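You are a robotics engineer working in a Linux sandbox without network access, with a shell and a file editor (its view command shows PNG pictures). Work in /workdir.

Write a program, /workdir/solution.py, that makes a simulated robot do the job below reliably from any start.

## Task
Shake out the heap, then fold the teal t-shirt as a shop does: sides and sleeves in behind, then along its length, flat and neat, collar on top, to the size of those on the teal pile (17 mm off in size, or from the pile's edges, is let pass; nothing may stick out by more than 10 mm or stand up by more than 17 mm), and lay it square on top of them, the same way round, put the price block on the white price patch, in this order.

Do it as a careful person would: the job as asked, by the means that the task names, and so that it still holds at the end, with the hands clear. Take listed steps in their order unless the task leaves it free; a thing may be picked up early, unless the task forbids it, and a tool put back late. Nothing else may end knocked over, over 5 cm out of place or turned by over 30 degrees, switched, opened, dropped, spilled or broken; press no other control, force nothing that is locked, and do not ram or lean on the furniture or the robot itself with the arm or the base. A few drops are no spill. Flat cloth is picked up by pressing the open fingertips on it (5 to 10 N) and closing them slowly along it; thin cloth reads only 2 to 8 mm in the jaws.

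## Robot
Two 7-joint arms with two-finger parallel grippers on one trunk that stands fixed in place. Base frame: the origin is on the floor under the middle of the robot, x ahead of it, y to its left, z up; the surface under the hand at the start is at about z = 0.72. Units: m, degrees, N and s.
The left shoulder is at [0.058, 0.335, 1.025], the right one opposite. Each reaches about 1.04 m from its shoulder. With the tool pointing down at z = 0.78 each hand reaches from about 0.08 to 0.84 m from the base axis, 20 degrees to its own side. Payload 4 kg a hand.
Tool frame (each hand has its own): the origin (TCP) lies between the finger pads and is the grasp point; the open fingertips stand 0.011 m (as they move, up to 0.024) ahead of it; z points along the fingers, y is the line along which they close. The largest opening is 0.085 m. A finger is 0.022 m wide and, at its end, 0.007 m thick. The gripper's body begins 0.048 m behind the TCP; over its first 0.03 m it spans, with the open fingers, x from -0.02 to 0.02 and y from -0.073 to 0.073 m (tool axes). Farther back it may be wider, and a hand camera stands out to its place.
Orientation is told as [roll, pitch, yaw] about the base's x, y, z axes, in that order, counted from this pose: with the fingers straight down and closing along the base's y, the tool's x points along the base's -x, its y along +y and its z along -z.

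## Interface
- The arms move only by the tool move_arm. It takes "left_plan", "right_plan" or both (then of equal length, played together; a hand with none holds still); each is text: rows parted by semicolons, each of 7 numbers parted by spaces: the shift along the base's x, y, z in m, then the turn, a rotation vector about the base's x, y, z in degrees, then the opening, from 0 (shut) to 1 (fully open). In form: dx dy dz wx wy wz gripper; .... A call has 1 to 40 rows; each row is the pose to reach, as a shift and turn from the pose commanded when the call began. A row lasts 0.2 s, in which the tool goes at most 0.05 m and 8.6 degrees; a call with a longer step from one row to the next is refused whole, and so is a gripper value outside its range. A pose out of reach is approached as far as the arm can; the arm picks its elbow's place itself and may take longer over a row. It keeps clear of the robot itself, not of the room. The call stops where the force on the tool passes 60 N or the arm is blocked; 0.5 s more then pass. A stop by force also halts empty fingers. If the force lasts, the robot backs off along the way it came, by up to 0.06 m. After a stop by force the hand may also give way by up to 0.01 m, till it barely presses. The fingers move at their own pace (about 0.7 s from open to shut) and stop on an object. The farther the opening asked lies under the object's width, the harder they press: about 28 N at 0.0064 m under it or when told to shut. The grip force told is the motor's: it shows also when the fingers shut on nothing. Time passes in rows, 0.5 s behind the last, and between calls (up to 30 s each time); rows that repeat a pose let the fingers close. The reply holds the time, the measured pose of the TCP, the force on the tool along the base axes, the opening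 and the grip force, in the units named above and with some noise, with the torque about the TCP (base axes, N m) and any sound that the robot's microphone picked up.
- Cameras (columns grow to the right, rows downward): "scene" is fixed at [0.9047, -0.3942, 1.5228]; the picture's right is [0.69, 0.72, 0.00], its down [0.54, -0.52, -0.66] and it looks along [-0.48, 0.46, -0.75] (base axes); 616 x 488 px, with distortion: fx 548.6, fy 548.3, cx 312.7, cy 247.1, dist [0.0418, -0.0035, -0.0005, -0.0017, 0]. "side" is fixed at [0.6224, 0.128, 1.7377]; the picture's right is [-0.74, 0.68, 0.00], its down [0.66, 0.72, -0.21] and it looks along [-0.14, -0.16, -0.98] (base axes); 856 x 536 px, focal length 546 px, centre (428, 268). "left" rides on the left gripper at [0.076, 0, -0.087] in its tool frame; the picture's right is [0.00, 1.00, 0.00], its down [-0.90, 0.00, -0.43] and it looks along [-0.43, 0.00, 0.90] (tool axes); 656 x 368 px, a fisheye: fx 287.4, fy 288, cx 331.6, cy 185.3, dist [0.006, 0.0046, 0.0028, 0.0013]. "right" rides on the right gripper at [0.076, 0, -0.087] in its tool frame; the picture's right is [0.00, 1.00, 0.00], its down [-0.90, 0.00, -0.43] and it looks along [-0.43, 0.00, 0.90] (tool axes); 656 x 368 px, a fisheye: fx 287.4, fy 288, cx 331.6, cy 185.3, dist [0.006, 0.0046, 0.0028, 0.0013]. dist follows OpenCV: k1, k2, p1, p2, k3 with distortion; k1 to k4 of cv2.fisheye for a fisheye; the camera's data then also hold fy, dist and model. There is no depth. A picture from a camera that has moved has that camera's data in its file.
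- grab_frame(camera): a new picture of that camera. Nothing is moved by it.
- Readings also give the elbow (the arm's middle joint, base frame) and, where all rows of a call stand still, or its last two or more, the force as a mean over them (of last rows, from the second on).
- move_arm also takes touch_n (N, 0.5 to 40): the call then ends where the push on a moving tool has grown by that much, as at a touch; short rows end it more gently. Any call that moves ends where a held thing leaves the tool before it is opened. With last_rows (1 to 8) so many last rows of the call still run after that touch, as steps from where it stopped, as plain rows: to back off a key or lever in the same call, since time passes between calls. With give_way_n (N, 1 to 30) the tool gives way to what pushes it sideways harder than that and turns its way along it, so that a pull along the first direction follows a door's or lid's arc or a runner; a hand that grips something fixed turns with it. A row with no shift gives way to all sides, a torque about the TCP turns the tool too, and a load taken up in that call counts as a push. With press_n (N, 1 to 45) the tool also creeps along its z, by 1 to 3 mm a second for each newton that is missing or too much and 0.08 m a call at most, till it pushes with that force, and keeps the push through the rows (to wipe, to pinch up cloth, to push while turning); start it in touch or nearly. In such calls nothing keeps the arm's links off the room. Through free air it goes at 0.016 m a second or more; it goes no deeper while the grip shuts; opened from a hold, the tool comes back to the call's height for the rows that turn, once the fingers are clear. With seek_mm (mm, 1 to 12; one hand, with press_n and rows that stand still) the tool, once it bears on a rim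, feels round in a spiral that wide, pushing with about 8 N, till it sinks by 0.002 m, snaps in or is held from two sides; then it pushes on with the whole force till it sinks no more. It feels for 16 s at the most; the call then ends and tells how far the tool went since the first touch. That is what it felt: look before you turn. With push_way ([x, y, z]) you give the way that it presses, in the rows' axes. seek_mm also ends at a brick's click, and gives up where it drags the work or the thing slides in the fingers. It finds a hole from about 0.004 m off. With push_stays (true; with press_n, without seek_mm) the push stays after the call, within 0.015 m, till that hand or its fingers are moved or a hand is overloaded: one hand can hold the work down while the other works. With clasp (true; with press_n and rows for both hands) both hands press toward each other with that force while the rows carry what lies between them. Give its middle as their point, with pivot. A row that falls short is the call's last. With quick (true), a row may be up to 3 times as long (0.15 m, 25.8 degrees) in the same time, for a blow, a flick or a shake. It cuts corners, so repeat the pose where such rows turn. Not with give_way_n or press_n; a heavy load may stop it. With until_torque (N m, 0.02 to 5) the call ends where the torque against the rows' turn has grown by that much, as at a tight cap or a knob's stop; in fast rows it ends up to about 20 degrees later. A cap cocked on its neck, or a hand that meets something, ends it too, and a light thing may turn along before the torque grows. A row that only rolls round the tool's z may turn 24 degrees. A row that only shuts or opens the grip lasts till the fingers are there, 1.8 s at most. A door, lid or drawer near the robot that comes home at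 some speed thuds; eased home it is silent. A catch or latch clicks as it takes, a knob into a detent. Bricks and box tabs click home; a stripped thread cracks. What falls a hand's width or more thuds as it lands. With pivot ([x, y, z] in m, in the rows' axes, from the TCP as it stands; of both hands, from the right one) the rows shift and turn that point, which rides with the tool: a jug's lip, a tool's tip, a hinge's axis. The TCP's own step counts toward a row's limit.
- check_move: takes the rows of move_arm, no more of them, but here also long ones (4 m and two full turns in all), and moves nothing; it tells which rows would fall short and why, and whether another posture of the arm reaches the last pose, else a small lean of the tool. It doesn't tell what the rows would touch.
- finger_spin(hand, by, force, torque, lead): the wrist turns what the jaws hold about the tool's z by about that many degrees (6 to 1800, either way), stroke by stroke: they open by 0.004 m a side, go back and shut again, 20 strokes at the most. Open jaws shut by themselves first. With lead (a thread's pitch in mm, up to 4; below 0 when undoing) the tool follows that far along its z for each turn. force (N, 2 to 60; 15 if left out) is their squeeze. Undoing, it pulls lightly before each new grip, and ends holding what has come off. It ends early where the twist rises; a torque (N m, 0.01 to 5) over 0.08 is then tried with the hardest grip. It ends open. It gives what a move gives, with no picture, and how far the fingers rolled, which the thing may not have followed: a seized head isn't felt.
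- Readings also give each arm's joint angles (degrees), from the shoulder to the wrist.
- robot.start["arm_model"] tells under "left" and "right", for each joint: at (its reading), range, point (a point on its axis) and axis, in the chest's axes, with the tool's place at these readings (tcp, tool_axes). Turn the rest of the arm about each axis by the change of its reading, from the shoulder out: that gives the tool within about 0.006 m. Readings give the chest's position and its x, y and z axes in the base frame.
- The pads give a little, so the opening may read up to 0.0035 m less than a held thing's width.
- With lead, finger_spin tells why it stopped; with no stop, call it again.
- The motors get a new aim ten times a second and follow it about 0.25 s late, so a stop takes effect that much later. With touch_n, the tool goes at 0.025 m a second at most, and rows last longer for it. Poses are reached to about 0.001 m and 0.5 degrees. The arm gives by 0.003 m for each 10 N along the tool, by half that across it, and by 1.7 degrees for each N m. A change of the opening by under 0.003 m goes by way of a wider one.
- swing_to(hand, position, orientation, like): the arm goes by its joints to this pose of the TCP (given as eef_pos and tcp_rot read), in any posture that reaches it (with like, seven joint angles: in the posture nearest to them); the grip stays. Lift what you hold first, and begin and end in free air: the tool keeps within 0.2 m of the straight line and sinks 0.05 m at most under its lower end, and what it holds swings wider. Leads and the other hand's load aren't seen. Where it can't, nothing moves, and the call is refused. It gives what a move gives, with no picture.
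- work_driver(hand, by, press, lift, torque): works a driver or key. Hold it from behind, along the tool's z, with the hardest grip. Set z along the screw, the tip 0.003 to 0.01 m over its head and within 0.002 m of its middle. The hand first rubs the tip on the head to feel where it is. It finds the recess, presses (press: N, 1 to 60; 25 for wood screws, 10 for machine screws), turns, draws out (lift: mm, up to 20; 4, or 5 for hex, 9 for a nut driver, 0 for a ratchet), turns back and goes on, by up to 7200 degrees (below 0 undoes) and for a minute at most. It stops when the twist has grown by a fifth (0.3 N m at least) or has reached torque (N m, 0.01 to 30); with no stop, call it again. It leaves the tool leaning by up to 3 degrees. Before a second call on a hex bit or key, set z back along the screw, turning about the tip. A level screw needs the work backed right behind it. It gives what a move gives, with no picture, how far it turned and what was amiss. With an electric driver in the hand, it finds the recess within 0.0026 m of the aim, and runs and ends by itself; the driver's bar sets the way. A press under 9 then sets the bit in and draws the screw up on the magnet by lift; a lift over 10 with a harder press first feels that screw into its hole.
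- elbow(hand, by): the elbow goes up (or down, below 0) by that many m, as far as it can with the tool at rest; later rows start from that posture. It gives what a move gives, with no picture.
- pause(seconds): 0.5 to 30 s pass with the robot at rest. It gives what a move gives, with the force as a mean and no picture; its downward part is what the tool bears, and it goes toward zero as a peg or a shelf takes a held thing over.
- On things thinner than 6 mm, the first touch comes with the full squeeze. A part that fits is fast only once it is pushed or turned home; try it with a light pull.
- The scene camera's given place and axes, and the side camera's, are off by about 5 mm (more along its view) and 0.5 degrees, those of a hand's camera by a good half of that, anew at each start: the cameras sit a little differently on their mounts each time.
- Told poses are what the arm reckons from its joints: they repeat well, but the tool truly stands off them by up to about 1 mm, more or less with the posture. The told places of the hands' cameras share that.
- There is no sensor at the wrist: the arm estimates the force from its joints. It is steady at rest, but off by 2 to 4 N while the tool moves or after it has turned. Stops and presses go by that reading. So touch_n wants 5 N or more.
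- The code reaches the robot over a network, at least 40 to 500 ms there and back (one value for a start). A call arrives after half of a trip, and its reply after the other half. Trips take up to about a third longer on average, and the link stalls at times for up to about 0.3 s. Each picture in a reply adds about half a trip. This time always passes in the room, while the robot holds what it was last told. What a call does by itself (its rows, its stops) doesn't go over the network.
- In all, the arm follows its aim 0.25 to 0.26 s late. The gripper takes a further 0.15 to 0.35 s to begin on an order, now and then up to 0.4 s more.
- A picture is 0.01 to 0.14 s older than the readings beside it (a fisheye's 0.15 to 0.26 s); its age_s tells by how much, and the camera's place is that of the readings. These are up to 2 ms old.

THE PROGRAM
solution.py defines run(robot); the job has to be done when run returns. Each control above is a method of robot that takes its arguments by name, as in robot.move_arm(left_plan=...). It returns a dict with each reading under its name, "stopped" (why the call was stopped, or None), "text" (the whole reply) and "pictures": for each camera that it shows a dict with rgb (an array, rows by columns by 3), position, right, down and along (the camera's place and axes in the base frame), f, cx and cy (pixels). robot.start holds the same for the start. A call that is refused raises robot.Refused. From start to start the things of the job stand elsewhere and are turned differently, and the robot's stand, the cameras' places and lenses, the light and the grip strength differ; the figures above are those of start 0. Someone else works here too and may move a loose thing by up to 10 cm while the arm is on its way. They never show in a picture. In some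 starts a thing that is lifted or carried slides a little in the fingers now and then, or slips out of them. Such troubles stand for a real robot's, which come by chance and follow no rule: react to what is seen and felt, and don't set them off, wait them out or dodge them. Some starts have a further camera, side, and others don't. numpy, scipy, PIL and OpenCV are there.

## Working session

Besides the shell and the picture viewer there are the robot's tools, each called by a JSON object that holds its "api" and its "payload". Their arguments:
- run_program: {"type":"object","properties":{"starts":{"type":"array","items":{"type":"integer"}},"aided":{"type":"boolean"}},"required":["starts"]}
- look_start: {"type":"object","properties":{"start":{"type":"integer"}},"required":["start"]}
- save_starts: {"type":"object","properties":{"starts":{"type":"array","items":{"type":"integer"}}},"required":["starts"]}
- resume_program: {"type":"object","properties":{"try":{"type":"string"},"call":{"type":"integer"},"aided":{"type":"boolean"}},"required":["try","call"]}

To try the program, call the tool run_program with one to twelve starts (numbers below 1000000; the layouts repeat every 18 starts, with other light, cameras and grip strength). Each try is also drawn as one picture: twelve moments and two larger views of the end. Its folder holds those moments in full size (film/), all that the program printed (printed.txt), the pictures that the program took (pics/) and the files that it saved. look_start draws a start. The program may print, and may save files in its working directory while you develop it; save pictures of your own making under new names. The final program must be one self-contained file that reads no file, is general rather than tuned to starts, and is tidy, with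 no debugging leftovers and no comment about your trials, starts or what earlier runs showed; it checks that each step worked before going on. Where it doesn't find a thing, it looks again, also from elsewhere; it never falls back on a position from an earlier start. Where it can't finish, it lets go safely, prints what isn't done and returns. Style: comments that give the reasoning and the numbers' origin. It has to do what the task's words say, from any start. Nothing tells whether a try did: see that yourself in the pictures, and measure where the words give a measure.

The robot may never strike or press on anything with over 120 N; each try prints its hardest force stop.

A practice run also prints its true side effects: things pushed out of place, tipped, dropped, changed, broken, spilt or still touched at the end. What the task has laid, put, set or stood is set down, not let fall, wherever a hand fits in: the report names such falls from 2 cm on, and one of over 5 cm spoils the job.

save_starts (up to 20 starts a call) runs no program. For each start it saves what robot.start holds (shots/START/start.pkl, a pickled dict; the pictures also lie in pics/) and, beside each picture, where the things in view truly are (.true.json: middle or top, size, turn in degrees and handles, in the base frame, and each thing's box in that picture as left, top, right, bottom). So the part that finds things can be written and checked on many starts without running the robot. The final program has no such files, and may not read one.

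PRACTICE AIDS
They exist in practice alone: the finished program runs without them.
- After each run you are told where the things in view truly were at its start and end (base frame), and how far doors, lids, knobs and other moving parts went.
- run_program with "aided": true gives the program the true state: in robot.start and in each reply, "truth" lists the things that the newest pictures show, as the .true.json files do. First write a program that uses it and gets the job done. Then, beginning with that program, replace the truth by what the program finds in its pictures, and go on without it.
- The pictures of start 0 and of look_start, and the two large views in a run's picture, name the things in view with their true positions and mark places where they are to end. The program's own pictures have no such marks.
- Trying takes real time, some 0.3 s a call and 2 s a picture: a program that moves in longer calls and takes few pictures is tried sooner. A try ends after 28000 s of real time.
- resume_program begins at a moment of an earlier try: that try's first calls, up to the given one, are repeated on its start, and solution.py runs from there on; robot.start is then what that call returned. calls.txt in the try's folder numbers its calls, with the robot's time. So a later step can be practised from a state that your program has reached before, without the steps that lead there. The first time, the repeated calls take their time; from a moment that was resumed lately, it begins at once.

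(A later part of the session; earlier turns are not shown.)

View /workdir/pics/m.png

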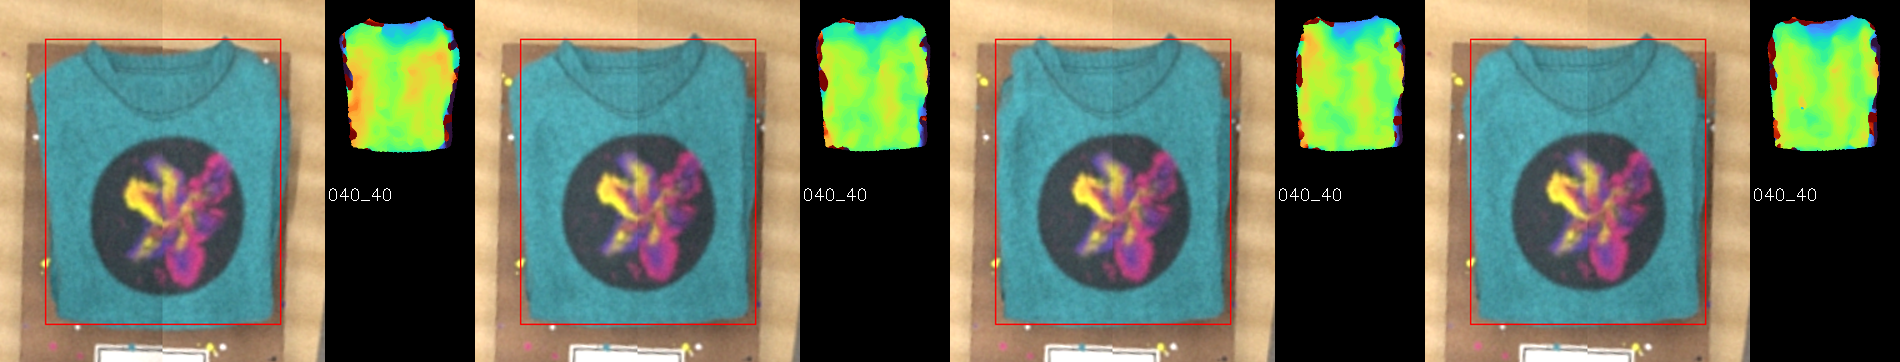

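```bash
cd /workdir; wc -l src/*; cat src/a_motion.py src/b_see.py
```

```text
  259 src/a_motion.py
  346 src/b_see.py
  212 src/c_spread.py
   79 src/d_fold.py
  213 src/e_lay.py
  102 src/f_block.py
   66 src/y_main.py
   34 src/z_dev.py
 1311 total
"""Shake out a t-shirt, fold it as a shop does, lay it on the pile and set the price block on its patch.

1. Spreading. Cloth that hangs by one tip shows another tip as its lowest point. Shaken between the two and laid
   down, the shirt shows its shoulders; taken by these and drawn over the table, it lies open with the print up.
2. Sides. Two pinches lift a fold line, so that the side hangs down, and lay it back over that side. The side and
   its sleeve thus go in behind, and the shirt is never turned over.
3. Length. Two pinches lift the cross fold in the same way and lay both halves on the pile, the collar on top.
4. Block. Neither arm reaches both the block and the patch with its fingers down, so it changes hands on the table.

All is found in the hands' pictures, which are the nearest and the best calibrated. Each step is checked by sight
or by the jaws' width; after a setback the work goes on from what the next picture shows.
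Units are m, degrees, N and s; places are in the base frame unless a Frame is named.
"""
import contextlib
import re

import cv2
import numpy as np
from scipy import ndimage, optimize
from scipy.spatial.transform import Rotation

# ---------------------------------------------------------------------------------------------------- Moving

HANDS = ("left", "right")
OTHER = {"left": "right", "right": "left"}
SIDE = {"left": 1, "right": -1}
UP = np.array([0.0, 0.0, 1.0])

# From the robot's description and its arm model.
TABLE = 0.72
SHOULDER = {h: np.array([0.058, 0.335 * SIDE[h], 1.025]) for h in HANDS}
UPPER_ARM, FOREARM, HAND = 0.421, 0.314, 0.31
FINGERS_DOWN = np.diag([-1.0, 1.0, -1.0])
FULL_OPENING = 0.085

# The wrist stays 35 mm short of a straight arm, near which the joints would have to race.
REACH = 0.70

# The table begins at x = 0.485. Its free part lies between the pile's board on the right and a wall at y = 0.5,
# and all the spreading and folding is laid out round the middle of that part.
MIDDLE = np.array([0.75, 0.10])

# One go at the shirt takes some 300 s. A poor fold is done anew within the time of four, and all ends after eight.
LAST_REDO, TIME_LIMIT = 1200, 2400


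class Setback(Exception):
    """A step has not worked; the text says what was seen or felt."""


class GiveUp(Exception):
    """A step has been tried again and again, and is given up."""


def unit(v):
    return np.asarray(v, float) / np.linalg.norm(v)


def heading(degrees):
    return np.array([np.cos(np.radians(degrees)), np.sin(np.radians(degrees))])


def bearing(v):
    return np.degrees(np.arctan2(v[1], v[0]))


def wrap(degrees, period=360):
    return (degrees + period / 2) % period - period / 2


def above(xy, height):
    return np.array([xy[0], xy[1], TABLE + height])


def tool(azimuth, lean, bank=0):
    """Tool axes: the fingers lean from straight down toward an azimuth and close across it, the camera on top."""
    turn = Rotation.from_euler("ZXY", [azimuth, bank, -lean], degrees=True).as_matrix()
    return turn @ FINGERS_DOWN @ Rotation.from_euler("z", 180, degrees=True).as_matrix()


def tip_ahead(opening):
    """How far the fingertips stand ahead of the TCP: an arc of 57 mm that gives the told 24 to 11 mm."""
    return 0.024 - 0.057 + np.sqrt(0.057 ** 2 - (opening * FULL_OPENING / 2 - 0.006) ** 2)


def tips_at(point, axes, opening=0.0):
    """The pose that brings the fingertips to a point; leaning, they touch by an edge, half their width aside."""
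    edge = -0.011 * np.clip(axes[2, 0] / 0.15, -1, 1) * axes[:, 0]
    return np.asarray(point) - tip_ahead(opening) * axes[:, 2] - edge, axes, opening


def wrist_distance(hand, pose):
    return np.linalg.norm(pose[0] - HAND * pose[1][:, 2] - SHOULDER[hand])


def reach(hand, point, opening=0.0, lean=0, azimuth=None, bank=0):
    """The pose with the fingertips at a point, leaning as asked or as much more as the arm's length demands."""
    point = np.asarray(point)
    if azimuth is None:
        azimuth = bearing(point - SHOULDER[hand])
    for angle in np.arange(lean, 100):
        pose = tips_at(point, tool(azimuth, angle, bank), opening)
        if wrist_distance(hand, pose) < REACH:
            return pose
    raise Setback("a place is out of the %s arm's reach" % hand)


def elbow_up_joints(hand, pose):
    """Joint angles for a pose with the elbow straight above the line from shoulder to wrist."""
    wrist = pose[0] - HAND * pose[1][:, 2] - SHOULDER[hand]
    span, way = np.linalg.norm(wrist), unit(wrist)
    along = (UPPER_ARM ** 2 - FOREARM ** 2 + span ** 2) / (2 * span)
    elbow = along * way + np.sqrt(UPPER_ARM ** 2 - along ** 2) * unit(UP - way * way[2])
    # The joints come in pairs, a twist and a bend, each of which aims one link; the seventh rolls the tool.
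    frame, angles = np.eye(3), []
    for link in (elbow, wrist - elbow, pose[1][:, 2]):
        local = frame.T @ unit(link)
        angles += [bearing(local), np.degrees(np.arccos(local[2]))]
        frame = frame @ Rotation.from_euler("ZY", angles[-2:], degrees=True).as_matrix()
    angles.append(bearing(-frame.T @ pose[1][:, 0]))
    s = SIDE[hand]
    return np.array(angles) * [-s, 1, s, 1, s, 1, s]


class Arms:
    """Moves the hands through absolute poses (TCP, axes, opening) and keeps the last readings."""

    def __init__(self, robot):
        self.robot = robot
        self.last = robot.start
        self.opening = {h: min(1.0, self.width(h) / FULL_OPENING) for h in HANDS}

    def pose(self, hand):
        turn = Rotation.from_euler("xyz", self.last[hand + "_tcp_rot"], degrees=True)
        return np.array(self.last[hand + "_eef_pos"]), turn.as_matrix() @ FINGERS_DOWN, self.opening[hand]

    def tips(self, hand):
        tcp, axes, opening = self.pose(hand)
        return tcp - tips_at(np.zeros(3), axes, opening)[0]

    def shifted(self, hand, shift=(0, 0, 0), opening=None):
        tcp, axes, now = self.pose(hand)
        return tcp + shift, axes, now if opening is None else opening

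    def width(self, hand):
        return self.last[hand + "_width"]

    def holds(self, hand):
        """Cloth reads 2 mm or more in the jaws; empty jaws read none."""
        return self.width(hand) > 0.0005

    def check_hold(self, *hands):
        for hand in hands:
            if not self.holds(hand):
                raise Setback("the %s hand holds nothing" % hand)

    def check_time(self):
        if self.last["t"] > TIME_LIMIT:
            raise GiveUp("the time for trying again is used up")

    def look(self, camera):
        """A picture may be 0.26 s older than its camera's told place, so the hand rests first."""
        self.last = self.robot.pause(seconds=0.5)
        return self.robot.grab_frame(camera=camera)["pictures"][camera]

    def swing(self, hand, pose):
        """Goes to a pose by the joints, so as to end with the elbow up; where that is refused, in a straight line."""
        angles = Rotation.from_matrix(pose[1] @ FINGERS_DOWN).as_euler("xyz", degrees=True)
        try:
            self.last = self.robot.swing_to(hand=hand, position=pose[0].tolist(), orientation=angles.tolist(),
                                            like=elbow_up_joints(hand, pose).tolist())
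        except self.robot.Refused:
            self.move({hand: (*pose[:2], self.opening[hand])})

    def move(self, *steps, speed=0.24, **options):
        """Runs through steps, each a pose for one or both hands and, if need be, its least number of "rows"."""
        rows = self.rows_through(steps, speed)
        while rows:
            hands, done = list(rows[0]), min(len(rows), 40)
            plans = {h + "_plan": "; ".join(self.row_text(h, row[h]) for row in rows[:done]) for h in hands}
            self.last = self.robot.move_arm(**plans, **options)
            stop = self.last["stopped"] or ""
            stop_row = re.search(r"row (\d+)", stop)
            done = max(1, min(done, int(stop_row[1]))) if stop_row else done
            self.opening.update({h: rows[done - 1][h][2] for h in hands})
            rows = rows[done:]
            # Cloth that open fingers have only pressed on is also told as leaving the tool.
            if "left the tool" in stop and all(self.opening[h] > 0 or self.holds(h) for h in hands):
                continue
            if stop and "touch_n" in options:
                return
            if stop:
                raise Setback("a move was %s" % stop)

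    def rows_through(self, steps, speed):
        """Cuts the steps into rows of 0.2 s; 0.24 m/s and 8 degrees a row keep just under a row's limits."""
        now = {h: self.pose(h) for h in HANDS if any(h in step for step in steps)}
        rows = []
        for step in steps:
            goal = {h: step.get(h, now[h]) for h in now}
            turn = {h: Rotation.from_matrix(goal[h][1] @ now[h][1].T).as_rotvec() for h in now}
            count = int(np.ceil(max(step.get("rows", 1),
                                    *(np.linalg.norm(goal[h][0] - now[h][0]) / (0.2 * speed) for h in now),
                                    *(np.degrees(np.linalg.norm(turn[h])) / 8 for h in now))))
            for part in np.arange(1, count + 1) / count:
                rows.append({h: (now[h][0] + part * (goal[h][0] - now[h][0]),
                                 Rotation.from_rotvec(part * turn[h]).as_matrix() @ now[h][1],
                                 now[h][2] + part * (goal[h][2] - now[h][2])) for h in now})
            now = goal
        return rows

    def row_text(self, hand, pose):
        tcp, axes, _ = self.pose(hand)
        turn = Rotation.from_matrix(pose[1] @ axes.T).as_rotvec(degrees=True)
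        return " ".join("%.5f" % v for v in (*(pose[0] - tcp), *turn, np.clip(pose[2], 0, 1)))


def rest_pose(hand):
    return reach(hand, [0.60, 0.21 * SIDE[hand], 1.08], 1.0, 25)


def aside_pose(hand):
    """A pose that leaves the middle of the table, and the view of it, to the other hand."""
    return rest_pose(hand) if hand == "right" else tips_at([0.56, 0.335, 1.04], tool(0, 25), 1.0)


def withdraw(arms):
    """Brings both arms to rest with the elbows up; the hand that is nearer to the other's side goes first."""
    for hand in sorted(HANDS, key=lambda h: SIDE[h] * arms.tips(h)[1]):
        arms.swing(hand, rest_pose(hand))


def look_down(arms, hand, place):
    """A picture with the open fingertips at a place; the lean about undoes the camera's tilt of 25 degrees."""
    arms.move({hand: tips_at(place, tool(0, 23), 1.0), OTHER[hand]: aside_pose(OTHER[hand])})
    return arms.look(hand)


def pinch(arms, grips, opening=0.42, dwell=1):
    """Presses the open fingertips on the cloth at {hand: (place, axes)}, shuts them slowly and lifts a little.

    The arm gives 3 mm for 10 N, so an aim 3 mm under the table presses as hard as cloth wants.
    """
    def at(height, gap, rows=1):
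        return {**{h: tips_at(above(xy, height), axes, gap) for h, (xy, axes) in grips.items()}, "rows": rows}

    arms.move(at(0.10, opening), at(0.015, opening), at(-0.003, opening, 2), at(-0.003, opening, dwell),
              at(-0.003, opening / 2), at(-0.003, 0), at(-0.003, 0), at(0.002, 0), at(0.012, 0))
    arms.check_hold(*grips)


def unpinch(arms, hands, opening):
    """Undoes a pinch: the fingertips go down on the cloth and spread it out again as they open."""
    def at(height, gap):
        return {h: tips_at(above(arms.tips(h), height), arms.pose(h)[1], gap) for h in hands}

    arms.move(at(0.004, 0), at(0.002, opening / 2), at(0.002, opening), at(0.003, opening), at(0.1, opening))


# ---------------------------------------------------------------------------------------------------- Seeing

# Pictures are resampled on level maps of the table with 1 mm cells, so that a radius in cells reads in mm and an
# area in square mm. A map is true for whatever lies at the height for which it is made.
CELL = 0.001
MAP_CORNER = np.array([0.40, -0.45])
MAP = MAP_CORNER + CELL * np.moveaxis(np.indices((800, 950)), 0, -1)

# The things' own measures, taken in such maps. Half of the flat shirt's outline, as (from the hem, from the middle
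# line), runs over the hem's corner, the armpit, the sleeve's two corners, the shoulder and the collar.
HALF_SHIRT = np.array([(0.0, 0.0), (0.0, 0.157), (0.23, 0.154), (0.219, 0.198), (0.298, 0.247),
                       (0.373, 0.137), (0.403, 0.062), (0.415, 0.052), (0.402, 0.028), (0.399, 0.0)])
SHIRT = np.vstack([HALF_SHIRT, HALF_SHIRT[-2:0:-1] * [1, -1]])
HEM_CORNER, SLEEVE_TIP, SHIRT_LENGTH = HALF_SHIRT[1], HALF_SHIRT[4], HALF_SHIRT[7, 0]
PRINT_PLACE, PRINT_AREA = np.array([0.266, 0.0]), np.pi * 0.062 ** 2
BLOCK_SIZE, BLOCK_HEIGHT = np.array([0.05, 0.03]), 0.03
PATCH_SIZE, BOARD_HEIGHT = np.array([0.09, 0.07]), 0.009


class Frame:
    """A place and a heading on the table: its coordinates are (ahead, to the left)."""

    def __init__(self, origin, angle):
        self.origin, self.angle = np.asarray(origin, float), wrap(angle)
        self.axes = np.array([heading(angle), heading(angle + 90)])

    def world(self, local):
        return self.origin + np.asarray(local) @ self.axes

    def local(self, world):
        return (np.asarray(world) - self.origin) @ self.axes.T


def project(picture, points):
    """Pixels of base-frame points in a hand camera's picture (OpenCV's fisheye model)."""
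    offset = np.asarray(points) - picture["position"]
    x, y, z = (offset @ np.asarray(picture[axis]) for axis in ("right", "down", "along"))
    radius = np.hypot(x, y) + 1e-12
    angle = np.arctan2(radius, z)
    scale = angle * np.polyval([*picture["dist"][::-1], 1], angle ** 2) / radius
    return np.stack([picture["f"] * x * scale + picture["cx"], picture["fy"] * y * scale + picture["cy"]], -1)


def sample(picture, points):
    """The colours that a picture shows at a grid of points; black outside it."""
    pixels = project(picture, points).astype(np.float32)
    return cv2.remap(np.asarray(picture["rgb"], np.float32), pixels, None, cv2.INTER_LINEAR)


def level(grid, z):
    return np.concatenate([grid, np.full(grid.shape[:-1] + (1,), z)], -1)


def at_places(field, places):
    return ndimage.map_coordinates(field, np.moveaxis((places - MAP_CORNER) / CELL, -1, 0), order=1, mode="nearest")


def blur(image, sigma):
    return cv2.GaussianBlur(image.astype(np.float32), (0, 0), sigma)


def disc(radius):
    return cv2.getStructuringElement(cv2.MORPH_ELLIPSE, (2 * radius + 1,) * 2)


def opened(mask, radius):
    return cv2.morphologyEx(mask.astype(np.uint8), cv2.MORPH_OPEN, disc(radius)) > 0


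def closed(mask, radius):
    return cv2.morphologyEx(mask.astype(np.uint8), cv2.MORPH_CLOSE, disc(radius)) > 0


def blobs(mask, least):
    """The connected parts of a mask with at least so many cells, largest first."""
    labels, _ = ndimage.label(mask)
    sizes = np.bincount(labels.ravel())[1:]
    return [labels == 1 + i for i in np.argsort(-sizes) if sizes[i] >= least]


def outline(mask):
    contours, _ = cv2.findContours(mask.astype(np.uint8), cv2.RETR_EXTERNAL, cv2.CHAIN_APPROX_NONE)
    if not contours:
        raise Setback("the pictures show no outline where one should be")
    return MAP_CORNER + CELL * max(contours, key=len)[:, 0, ::-1]


def hull(places):
    """The mask of the convex hull of places."""
    corners = cv2.convexHull(np.asarray(places, np.float32))[:, 0]
    cells = np.round((corners - MAP_CORNER) / CELL).astype(np.int32)[:, ::-1]
    return cv2.fillPoly(np.zeros(MAP.shape[:2], np.uint8), [cells], 1) > 0


def rectangle(mask):
    """The smallest rectangle round a mask: a frame along its long side, and its length and width."""
    centre, size, angle = cv2.minAreaRect(outline(mask).astype(np.float32))
    if size[0] < size[1]:
        size, angle = size[::-1], angle + 90
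    return Frame(centre, wrap(angle, 180)), np.array(size)


def is_teal(colours):
    """Green and blue well over red, the reverse of wood; ratios hold in any light, and 3 counts cover the grain."""
    r, g, b = np.moveaxis(blur(colours, 1), -1, 0)
    return (g - r > 0.1 * (g + r) + 3) & (b - r > 0.08 * (b + r) + 3) & (b < 1.5 * g)


def teal_parts(colours, but=False):
    """The teal things in a map, each with its dark print, which may reach to its edge.

    Even heaped, a shirt covers 25000 square mm; what covers under a fifth of that is something else.
    """
    red, green, blue = np.moveaxis(blur(colours, 1), -1, 0)
    parts = []
    for teal in blobs(opened(is_teal(colours) & ~np.asarray(but), 2), 5000):
        dark = (green < 0.7 * np.median(green[teal])) & (red < 1.25 * blue) & hull(outline(teal))
        parts += blobs(opened(ndimage.binary_fill_holes(closed(teal | dark, 2)), 3), 1)[:1]
    return parts


def find_print(colours, mask):
    """The middle of the round print within a mask, and the share of it that shows."""
    parts = blobs(ndimage.binary_fill_holes(opened(~is_teal(colours) & mask, 2)), 150)
    if not parts:
        return None, 0.0
    return MAP[parts[0]].mean(0), parts[0].sum() * CELL ** 2 / PRINT_AREA


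def upright_grid(picture, centre, half_width, bottom, top):
    """A grid of points round a centre in the upright plane that faces the camera."""
    across = np.append(heading(bearing(centre - picture["position"]) + 90), 0)
    z, s = np.meshgrid(np.arange(bottom, top, CELL), np.arange(-half_width, half_width, CELL), indexing="ij")
    return centre + z[..., None] * UP + s[..., None] * across


def lowest_tip(picture, holder):
    """The lowest cloth under a hand, as if it hung as far away as that hand; the shirt's diagonal is 0.5 m."""
    grid = upright_grid(picture, holder, 0.15, -0.58, -0.2)
    parts = blobs(opened(is_teal(sample(picture, grid)), 2), 500)
    if not parts:
        raise Setback("no cloth hangs under the hand")
    points = grid[parts[0]]
    return points[points[:, 2] < points[:, 2].min() + 0.003].mean(0)


def tip_in_depth(first, second, tip):
    """Slides a tip along the first picture's ray till the second shows the same cloth round it."""
    ray = unit(tip - first["position"])

    def mismatch(point):
        grid = upright_grid(first, point, 0.025, -0.015, 0.025)
        a, b = (blur(is_teal(sample(p, grid)), 2) for p in (first, second))
        return np.mean((a - b) ** 2)

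    return min((tip + d * ray for d in np.arange(-0.12, 0.12, 0.002)), key=mismatch)


def along_polygon(corners, step=0.005):
    return np.vstack([np.linspace(a, b, int(np.linalg.norm(b - a) / step) + 1, endpoint=False)
                      for a, b in zip(corners, np.roll(corners, -1, 0))])


def fit_shirt(mask):
    """Lays the upper part of the shirt's outline on a mask: its frame, and the share of the shoulders that fits.

    A sleeve or a side may be folded away, so misses are capped, and collar and shoulders count threefold.
    A search in steps of 8 mm and 6 degrees gives five guesses, which least squares refine.
    """
    gap = np.where(mask, ndimage.distance_transform_edt(mask), -ndimage.distance_transform_edt(~mask)) * CELL
    edge = along_polygon(SHIRT)
    edge = edge[edge[:, 0] > 0.12]
    shoulders = edge[:, 0] > 0.365
    weight = np.where(shoulders, 3.0, 1.0)

    def misses(x):
        return at_places(gap, Frame(x[:2], x[2]).world(edge - PRINT_PLACE))

    def cost(miss, cap):
        return np.minimum(np.abs(miss), cap) @ weight

    coarse = gap[::8, ::8]
    centres = MAP[::8, ::8][(coarse > 0.02) | (coarse == coarse.max())]
    guesses = []
    for angle in range(0, 360, 6):
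        costs = cost(at_places(gap, centres[:, None] + Frame((0, 0), angle).world(edge - PRINT_PLACE)), 0.02)
        guesses.append((costs.min(), *centres[costs.argmin()], angle))
    fits = [optimize.least_squares(lambda x: misses(x) * np.sqrt(weight), guess[1:], loss="cauchy", f_scale=0.005,
                                   x_scale=[0.01, 0.01, 3], diff_step=1e-3).x for guess in sorted(guesses)[:5]]
    best = min(fits, key=lambda x: cost(misses(x), 0.01))
    frame = Frame(Frame(best[:2], best[2]).world(-PRINT_PLACE), best[2])
    return frame, np.mean(np.abs(misses(best))[shoulders] < 0.006)


class Cloth:
    """The shirt, as one picture from above shows it."""

    def __init__(self, colours, mask):
        self.colours, self.mask, self.rim, self.area = colours, mask, outline(mask), mask.sum() * CELL ** 2
        self.print_place, self.print_share = find_print(colours, mask)

    def inside(self, place, depth):
        """The nearest place that lies so deep within the outline."""
        depths = ndimage.distance_transform_edt(self.mask) * CELL
        cells = MAP[depths >= min(depth, depths.max())]
        return cells[np.linalg.norm(cells - place, axis=1).argmin()]

    def faces_up(self, shirt):
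        """Whether the front is on top: the print shows or, where a flap hides it, the low seam of the neck.

        That seam dips to about 0.35 m from the hem. Unlike a wrinkle, it is darker than the cloth beside it by
        over 1.3 % along four fifths of its arc.
        """
        grey = np.log(self.colours[..., 1:].sum(-1) + 1)
        seams = blur(grey, 4) - blur(grey, 1.2)
        across = np.linspace(-0.045, 0.045, 60)

        def darkness(low, half_width, shift):
            arc = np.transpose([low + (0.403 - low) * np.abs(across / half_width) ** 2.4, across + shift])
            return np.percentile(at_places(seams, shirt.world(arc)), 20)

        arcs = np.mgrid[0.336:0.361:0.0015, 0.056:0.07:0.004, -0.012:0.013:0.002].reshape(3, -1).T
        return self.print_share > 0.05 or max(darkness(*arc) for arc in arcs) > 0.013

    def edges(self, frame, ahead):
        """The left and the right edge, so far along a frame."""
        rim = frame.local(self.rim)
        across = rim[np.abs(rim[:, 0] - ahead) < 0.004, 1]
        if not len(across):
            raise Setback("the shirt is shorter than it should be")
        return np.array([across.max(), across.min()])

    def widths(self, frame, stations):
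        return np.array([np.ptp(self.edges(frame, ahead)) for ahead in stations])

    def behind_collar(self, frame, distance):
        """The frame, shifted along itself till it lies so far behind the collar's tips."""
        return Frame(frame.world((frame.local(self.rim)[:, 0].max() - distance, 0)), frame.angle)

    def body(self):
        """For a shirt that lies stretched out, print up: the frame of its middle line, from the hem, and its length."""
        # The line begins in the middle of a band over the hem, 0.19 m behind the print, found by repeated aiming.
        cells = band = MAP[self.mask]
        for _ in range(4):
            chest = Frame(self.print_place, bearing(self.print_place - band.mean(0)))
            band = cells[np.abs(chest.local(cells)[:, 0] + 0.19) < 0.03]
            if not len(band):
                raise Setback("the shirt is shorter than it should be")
        # It ends midway between the collar's tips, the foremost points some 50 mm to either side.
        ahead, across = chest.local(self.rim).T
        tips = [np.where(np.abs(across - side) < 0.035, ahead, -1).argmax() for side in (0.05, -0.05)]
        neck = self.rim[tips].mean(0)
        angle = bearing(neck - band.mean(0))
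        return Frame(neck - SHIRT_LENGTH * heading(angle), angle), np.ptp(ahead)


def relief(pictures, grid, levels):
    """Heights over a grid of places: the level at which two pictures show the same weave, over some 12 mm."""
    greys = [dict(p, rgb=np.log(np.sum(p["rgb"], -1) + 30.0)) for p in pictures]
    costs = []
    for z in levels:
        views = [sample(p, level(grid, z)) for p in greys]
        views = [blur(v, 0.8) - blur(v, 4) for v in views]
        a, b = (v / np.sqrt(blur(v * v, 5) + 1e-5) for v in views)
        costs.append(blur((a - b) ** 2, 6))
    return levels[np.argmin(costs, 0)]


def pile_outline(pictures, z):
    """The frame and the size of a well-filled teal rectangle with the print on it, or None.

    A slanting view adds one of the pile's flanks, so only what is teal in all pictures counts.
    The frame heads toward the collar, the end from which the print lies farther.
    """
    views = [sample(p, level(MAP, z)) for p in pictures]
    for mask in teal_parts(views[0], but=~is_teal(views[-1])):
        frame, size = rectangle(mask)
        place, share = find_print(views[0], mask)
        if share > 0.5 and 0.14 < size[1] and size[0] < 0.3 and mask.sum() * CELL ** 2 > 0.85 * size.prod():
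            turn = 90 * round(wrap(bearing(frame.origin - place) - frame.angle) / 90)
            return Frame(frame.origin, frame.angle + turn), size
    return None


def white_label(picture, z, size):
    """The frame of the white rectangle of this size, to within 9 mm, at this height; None if there is none.

    White is judged against the wood in the same picture, as brighter and bluer, so light and colour cast drop out.
    """
    colours = blur(sample(picture, level(MAP, z)), 1)
    teal = is_teal(colours)
    wood = (colours[..., 0] > 1.2 * colours[..., 2] + 5) & ~teal
    if not wood.any():
        return None
    grey, blue = colours.min(-1), colours[..., 2] / (colours.sum(-1) + 1)
    neutral = (blue > np.median(blue[wood]) + 0.04) & ~teal
    for contrast in (1.3, 1.5, 1.15):
        # Closing bridges the lettering, and opening drops specks of paint.
        mask = ndimage.binary_fill_holes(closed(neutral & (grey > contrast * np.median(grey[wood])), 7))
        for part in blobs(opened(mask & closed(neutral, 3), 6), 600):
            frame, seen = rectangle(part)
            if np.abs(seen - size).max() < 0.009 and part.sum() * CELL ** 2 > 0.8 * seen.prod():
                return frame
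    return None


def price_label(picture, z):
    """The block's frame by its crimson figures, which show on white ground too; None if there are none.

    They fill 38 x 10 mm, and the block's middle lies 6 mm from theirs, toward the line of dark letters.
    """
    red, green, blue = np.moveaxis(blur(sample(picture, level(MAP, z)), 0.7), -1, 0)
    bright = red > 0.65 * cv2.dilate(red, disc(8))
    for contrast in (0.09, 0.05, 0.14):
        crimson = (red - green > contrast * (red + green) + 3) & (blue > green + 3) & bright
        for part in blobs(closed(crimson, 5), 150):
            line, size = rectangle(part)
            if np.abs(size - (0.038, 0.010)).max() < 0.005:
                rows = [line.world(np.linspace((-0.015, y), (0.015, y), 30)) for y in (0.014, -0.014)]
                side = np.sign(at_places(green, rows[0]).std() - at_places(green, rows[1]).std())
                return Frame(line.world((0, 0.006 * side)), line.angle)
    return None


def block_in(picture):
    return white_label(picture, TABLE + BLOCK_HEIGHT, BLOCK_SIZE) or price_label(picture, TABLE + BLOCK_HEIGHT)


def patch_in(picture):
    return white_label(picture, TABLE + BOARD_HEIGHT, PATCH_SIZE)


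def see_shirt(arms, pile, hands=HANDS):
    """The shirt on the table, seen from 0.5 m over it; None if neither hand's camera shows it beside the pile."""
    places = {"left": [0.59, 0.13, 1.14], "right": [0.585, 0.06, 1.12]}
    for hand in hands:
        picture = look_down(arms, hand, places[hand])
        if park_block(arms, picture):
            picture = look_down(arms, hand, places[hand])
        colours = sample(picture, level(MAP, TABLE + 0.005))
        parts = teal_parts(colours, but=pile.hides(picture, TABLE + 0.005))
        if parts:
            return Cloth(colours, parts[0])
    return None
```

```bash
cd /workdir; cat src/c_spread.py
```

```text
# ---------------------------------------------------------------------------------------------------- Shaking out


def level_hand(target, back, aside=0.0, rise=0.0, opening=0.85):
    """The right hand so far short of a target, with the fingers level and pointing away from the shoulder."""
    azimuth = bearing(target - SHOULDER["right"])
    tcp = target + np.append(aside * heading(azimuth + 90) - back * heading(azimuth), rise)
    return {"right": (tcp, tool(bearing(tcp - SHOULDER["right"]), 90), opening)}


def locate_lowest_tip(arms, top):
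    """Finds the lowest tip of the hanging shirt roughly, then its depth from two places 95 mm apart."""
    tip, pictures = top - 0.42 * UP, []
    for back, aside, rise in ((0.2, 0.0, 0.0), (0.19, -0.075, -0.02), (0.17, 0.02, -0.05)):
        aim = np.append(tip[:2], max(tip[2], top[2] - 0.53))
        arms.move(level_hand(aim, back, aside, rise))
        arms.check_hold("left")
        pictures.append(arms.look("right"))
        tip = lowest_tip(pictures[-1], top)
    return tip_in_depth(pictures[2], pictures[1], tip)


def take_lowest_tip(arms):
    """Hangs the shirt from the left hand and grips its lowest tip with the right; returns their distance."""
    # From this height the tip hangs 0.19 m over the table, which leaves room for a level wrist.
    hang = reach("left", [0.76, 0.12, 1.41], lean=45)
    arms.move({"left": hang, **level_hand(hang[0], 0.2, rise=-0.42)})
    for bite in (0.010, 0.016, 0.022):
        tip = locate_lowest_tip(arms, hang[0])
        note("tip", tip.round(3))  # DEV
        # The jaws come in under the tip and rise round it, so that they can't brush it away.
        arms.move(level_hand(tip, 0.07, rise=-0.02), level_hand(tip, 0.0, rise=-0.02),
                  {**level_hand(tip, 0.0, rise=bite), "rows": 2}, level_hand(tip, 0.0, rise=bite, opening=0.0))
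        if arms.holds("right"):
            break
        arms.move(level_hand(tip, 0.07, rise=bite))
    arms.check_hold(*HANDS)
    return np.linalg.norm(arms.tips("left") - arms.pose("right")[0])


def both(places, height, leans):
    return {h: reach(h, above(xy, height), lean=lean) for h, xy, lean in zip(HANDS, places, leans)}


def shake(arms, way):
    """Two quick flicks of both hands, which undo the folds that cling."""
    out = {h: arms.shifted(h, way) for h in HANDS}
    back = {h: arms.shifted(h) for h in HANDS}
    arms.move(out, back, out, back, back, speed=0.7, quick=True)
    arms.check_hold(*HANDS)


def diagonal(span):
    """Where the hands lay two tips down: only on a slant does 0.5 m fit between board and wall.

    The cloth has 4 % of slack, so that neither hand pulls it out of the other.
    """
    near = np.array([0.54, -0.03])
    return np.array([near + 0.96 * span * heading(63), near])


def lay_diagonal(arms, span):
    """Shakes the shirt between its two tips and lays it down, drawn back as fast as it sinks, so that it trails."""
    places, away = diagonal(span), heading(63 - 90)
    high, low = (45, 30), (30, 20)
    arms.move({"left": reach("left", [0.82, 0.28, 1.28], lean=45), "right": reach("right", [0.70, 0.0, 1.0], lean=60)},
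              both(places + 0.15 * away, 0.38, high))
    shake(arms, 0.08 * UP)
    # The cloth hangs 0.3 m under the hands, so it touches down as far beyond the line on which they end.
    arms.move(both(places + 0.33 * away, 0.34, high), both(places + 0.31 * away, 0.28, high),
              both(places + 0.04 * away, 0.05, low), both(places, 0.02, low))
    arms.check_hold(*HANDS)
    arms.move({h: arms.shifted(h, opening=0.5) for h in HANDS},
              {h: arms.shifted(h, (-0.03, 0.02 * SIDE[h], 0.02), 0.5) for h in HANDS},
              {h: arms.shifted(h, (-0.03, 0.0, 0.15), 0.5) for h in HANDS})


def spread_by_tips(arms, place):
    """Lifts the shirt at a place and spreads it between this and the tip that hangs lowest; returns their distance."""
    axes = reach("left", above(place, 0), lean=10)[1]
    arms.move({"left": tips_at(above(place, 0.16), axes, 0.42), "right": aside_pose("right")})
    pinch(arms, {"left": (place, axes)})
    arms.move({"left": arms.shifted("left", 0.15 * UP)})
    span = take_lowest_tip(arms)
    note("span", span)  # DEV
    lay_diagonal(arms, span)
    return span


def turned(hand, point, azimuth):
    """Tool axes at a point that head as near to an azimuth as they can; a pinch holds up to a lean of 42 degrees."""
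    ways = np.linspace(azimuth, bearing(point - SHOULDER[hand]), 15)
    way = next((w for w in ways if wrist_distance(hand, tips_at(point, tool(w, 42))) < REACH), ways[-1])
    return reach(hand, point, lean=30, azimuth=way)[1]


def spread_by_shoulders(arms, cloth, shirt):
    """Shakes the shirt by its shoulders and draws it from the table's near edge over the table, collar first."""
    # The pinches sit just inside the shoulder seams, and the hands toe in to keep the wrists apart.
    grips = [cloth.inside(xy, 0.016) for xy in shirt.world([(0.358, 0.125), (0.358, -0.125)])]
    axes = [turned(h, above(xy, 0), shirt.angle + toe) for h, xy, toe in zip(HANDS, grips, (-8, 21))]
    pinch(arms, dict(zip(HANDS, zip(grips, axes))), 0.35)
    # Each hand gives back 6 mm of the cloth that its pinch has gathered.
    half = np.linalg.norm(grips[0] - grips[1]) / 2 - 0.006

    def at(x, height, lean=30):
        return both([(x, MIDDLE[1] + half), (x, MIDDLE[1] - half)], height, (lean, lean))

    arms.move(at(0.80, 0.25), at(0.68, 0.44))
    shake(arms, np.array([-0.08, 0, 0.02]))
    # The lower half sinks in front of the table, whose edge then combs it flat; at x = 0.89 the hem is just on it.
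    arms.move(at(0.43, 0.42, 15), at(0.43, 0.24, 15), at(0.55, 0.14, 20), at(0.70, 0.06, 50), at(0.88, 0.045, 55),
              at(0.89, 0.012, 50))
    arms.check_hold(*HANDS)
    unpinch(arms, HANDS, 0.55)


def lay_in_middle(arms, hand):
    """Lifts the shirt clear by one hand and trails it onto the free middle of the table."""
    arms.move({hand: reach(hand, above(arms.tips(hand), 0.43), lean=35)},
              {hand: reach(hand, above((0.70, MIDDLE[1]), 0.55), lean=35)})
    arms.move(*({hand: reach(hand, above((x, MIDDLE[1]), height), lean=30)}
                for x, height in ((0.66, 0.3), (0.76, 0.12), (0.84, 0.03))))
    arms.move({hand: arms.shifted(hand, opening=0.8)}, {hand: arms.shifted(hand, 0.15 * UP, 0.8)})


def fetch(arms, place):
    """Brings the shirt to the middle from a place whose height has to be felt, such as the pile or its board."""
    hand = "left" if place[1] > 0 else "right"
    axes = reach(hand, above(place, 0), lean=20, azimuth=0)[1]
    arms.move({hand: tips_at(above(place, 0.2), axes, 0.42), OTHER[hand]: aside_pose(OTHER[hand])},
              {hand: tips_at(above(place, 0.08), axes, 0.42)})
    arms.move({hand: tips_at(above(place, -0.003), axes, 0.42)}, speed=0.02, touch_n=6)
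    arms.move({hand: arms.shifted(hand, opening=0.2)}, {hand: arms.shifted(hand, opening=0.0)},
              {hand: arms.shifted(hand, 0.03 * UP, 0.0)})
    arms.check_hold(hand)
    lay_in_middle(arms, hand)


def lies_open(cloth):
    """Whether the body lies flat and straight, print up: to within 20 mm 0.315 m wide, and 0.43 m from end to end.

    The sleeves, a fifth of the shirt's 0.15 square m, may lie behind already. The shoulders are laid down along y,
    so a body that does not run along x is sheared.
    """
    if cloth.print_share < 0.75 or cloth.area < 0.115:
        return False
    try:
        body, length = cloth.body()
        widths, armpits = cloth.widths(body, (0.04, 0.1, 0.16)), cloth.edges(body, 0.26)
    except Setback:
        return False
    note("open?", body.origin.round(3), round(body.angle, 1), round(length, 3), widths.round(3), armpits.round(3))  # DEV
    return (abs(body.angle) < 5 and 0.405 < length < 0.455 and np.all(widths > (0.293, 0.293, 0.286))
            and widths.max() < 0.335 and np.abs(armpits).min() > 0.148)


def free_tip(cloth, pile, wishes, held):
    """The corner of the outline to lift the shirt by; None if no corner lies on the free part of the table.

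    Corners near the wished places come first, and those that were just held, and so lie crumpled, come last.
    A corner is told by the share of cloth round it: a half at a straight edge, a quarter at a right angle.
    """
    def near(place, distance):
        return np.linalg.norm(cloth.rim - place, axis=1) < distance

    x, y = cloth.rim.T
    free = (x > 0.505) & (x < 1.0) & (y < 0.43) & (pile.frame.local(cloth.rim)[:, 1] > pile.size[1] / 2 + 0.055)
    fresh = free & ~np.any([near(place, 0.08) for place in held], 0)
    cover = at_places(blur(cloth.mask, 25), cloth.rim)
    choices = [(fresh & near(wish, radius), limit) for wish in wishes for radius, limit in ((0.04, 0.37), (0.1, 0.3))]
    for stretch, limit in choices + [(fresh, 0.35), (free, 0.45)]:
        best = np.where(stretch, cover, 1).argmin()
        if stretch[best] and cover[best] < limit:
            note("corner", cloth.rim[best], round(cover[best], 2), limit)  # DEV
            return cloth.inside(cloth.rim[best], 0.008)
    return None


def shake_out(arms, pile):
    """Works on the shirt till it lies open, print up and collar away; returns how it lies."""
    span = 0.0
    while True:
        cloth = see_shirt(arms, pile)
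        if cloth: note("cloth", cloth.mask.sum(), round(cloth.print_share, 2))  # DEV
        if cloth and lies_open(cloth):
            return cloth
        arms.check_time()
        if not cloth:
            if not Packet(arms, pile).present:
                raise Setback("the shirt is not to be seen")
            pile.clear(arms)
            continue
        shirt, fit = fit_shirt(cloth.mask)
        known = fit > 0.74 and cloth.area > 0.06
        front = known and cloth.faces_up(shirt)
        note("fit", shirt.origin.round(3), round(shirt.angle), round(fit, 2), front)  # DEV
        # Only a shirt that has hung by nearly its whole diagonal is sure to be free of tangles.
        if front and span > 0.44 and -20 < shirt.angle < 40:
            spread_by_shoulders(arms, cloth, shirt)
            span = 0.0
            continue
        # Hung by a sleeve, the shirt comes down collar away, and front up if that sleeve then lies on the left.
        tips = np.array([SLEEVE_TIP, SLEEVE_TIP * (1, -1), HEM_CORNER]) * (1, 1 if front else -1)
        tip = free_tip(cloth, pile, shirt.world(tips) if known else [], diagonal(span) if span else [])
        if tip is None:
            fetch(arms, cloth.inside(MIDDLE, 0.015))
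            span = 0.0
        else:
            span = spread_by_tips(arms, tip)
```

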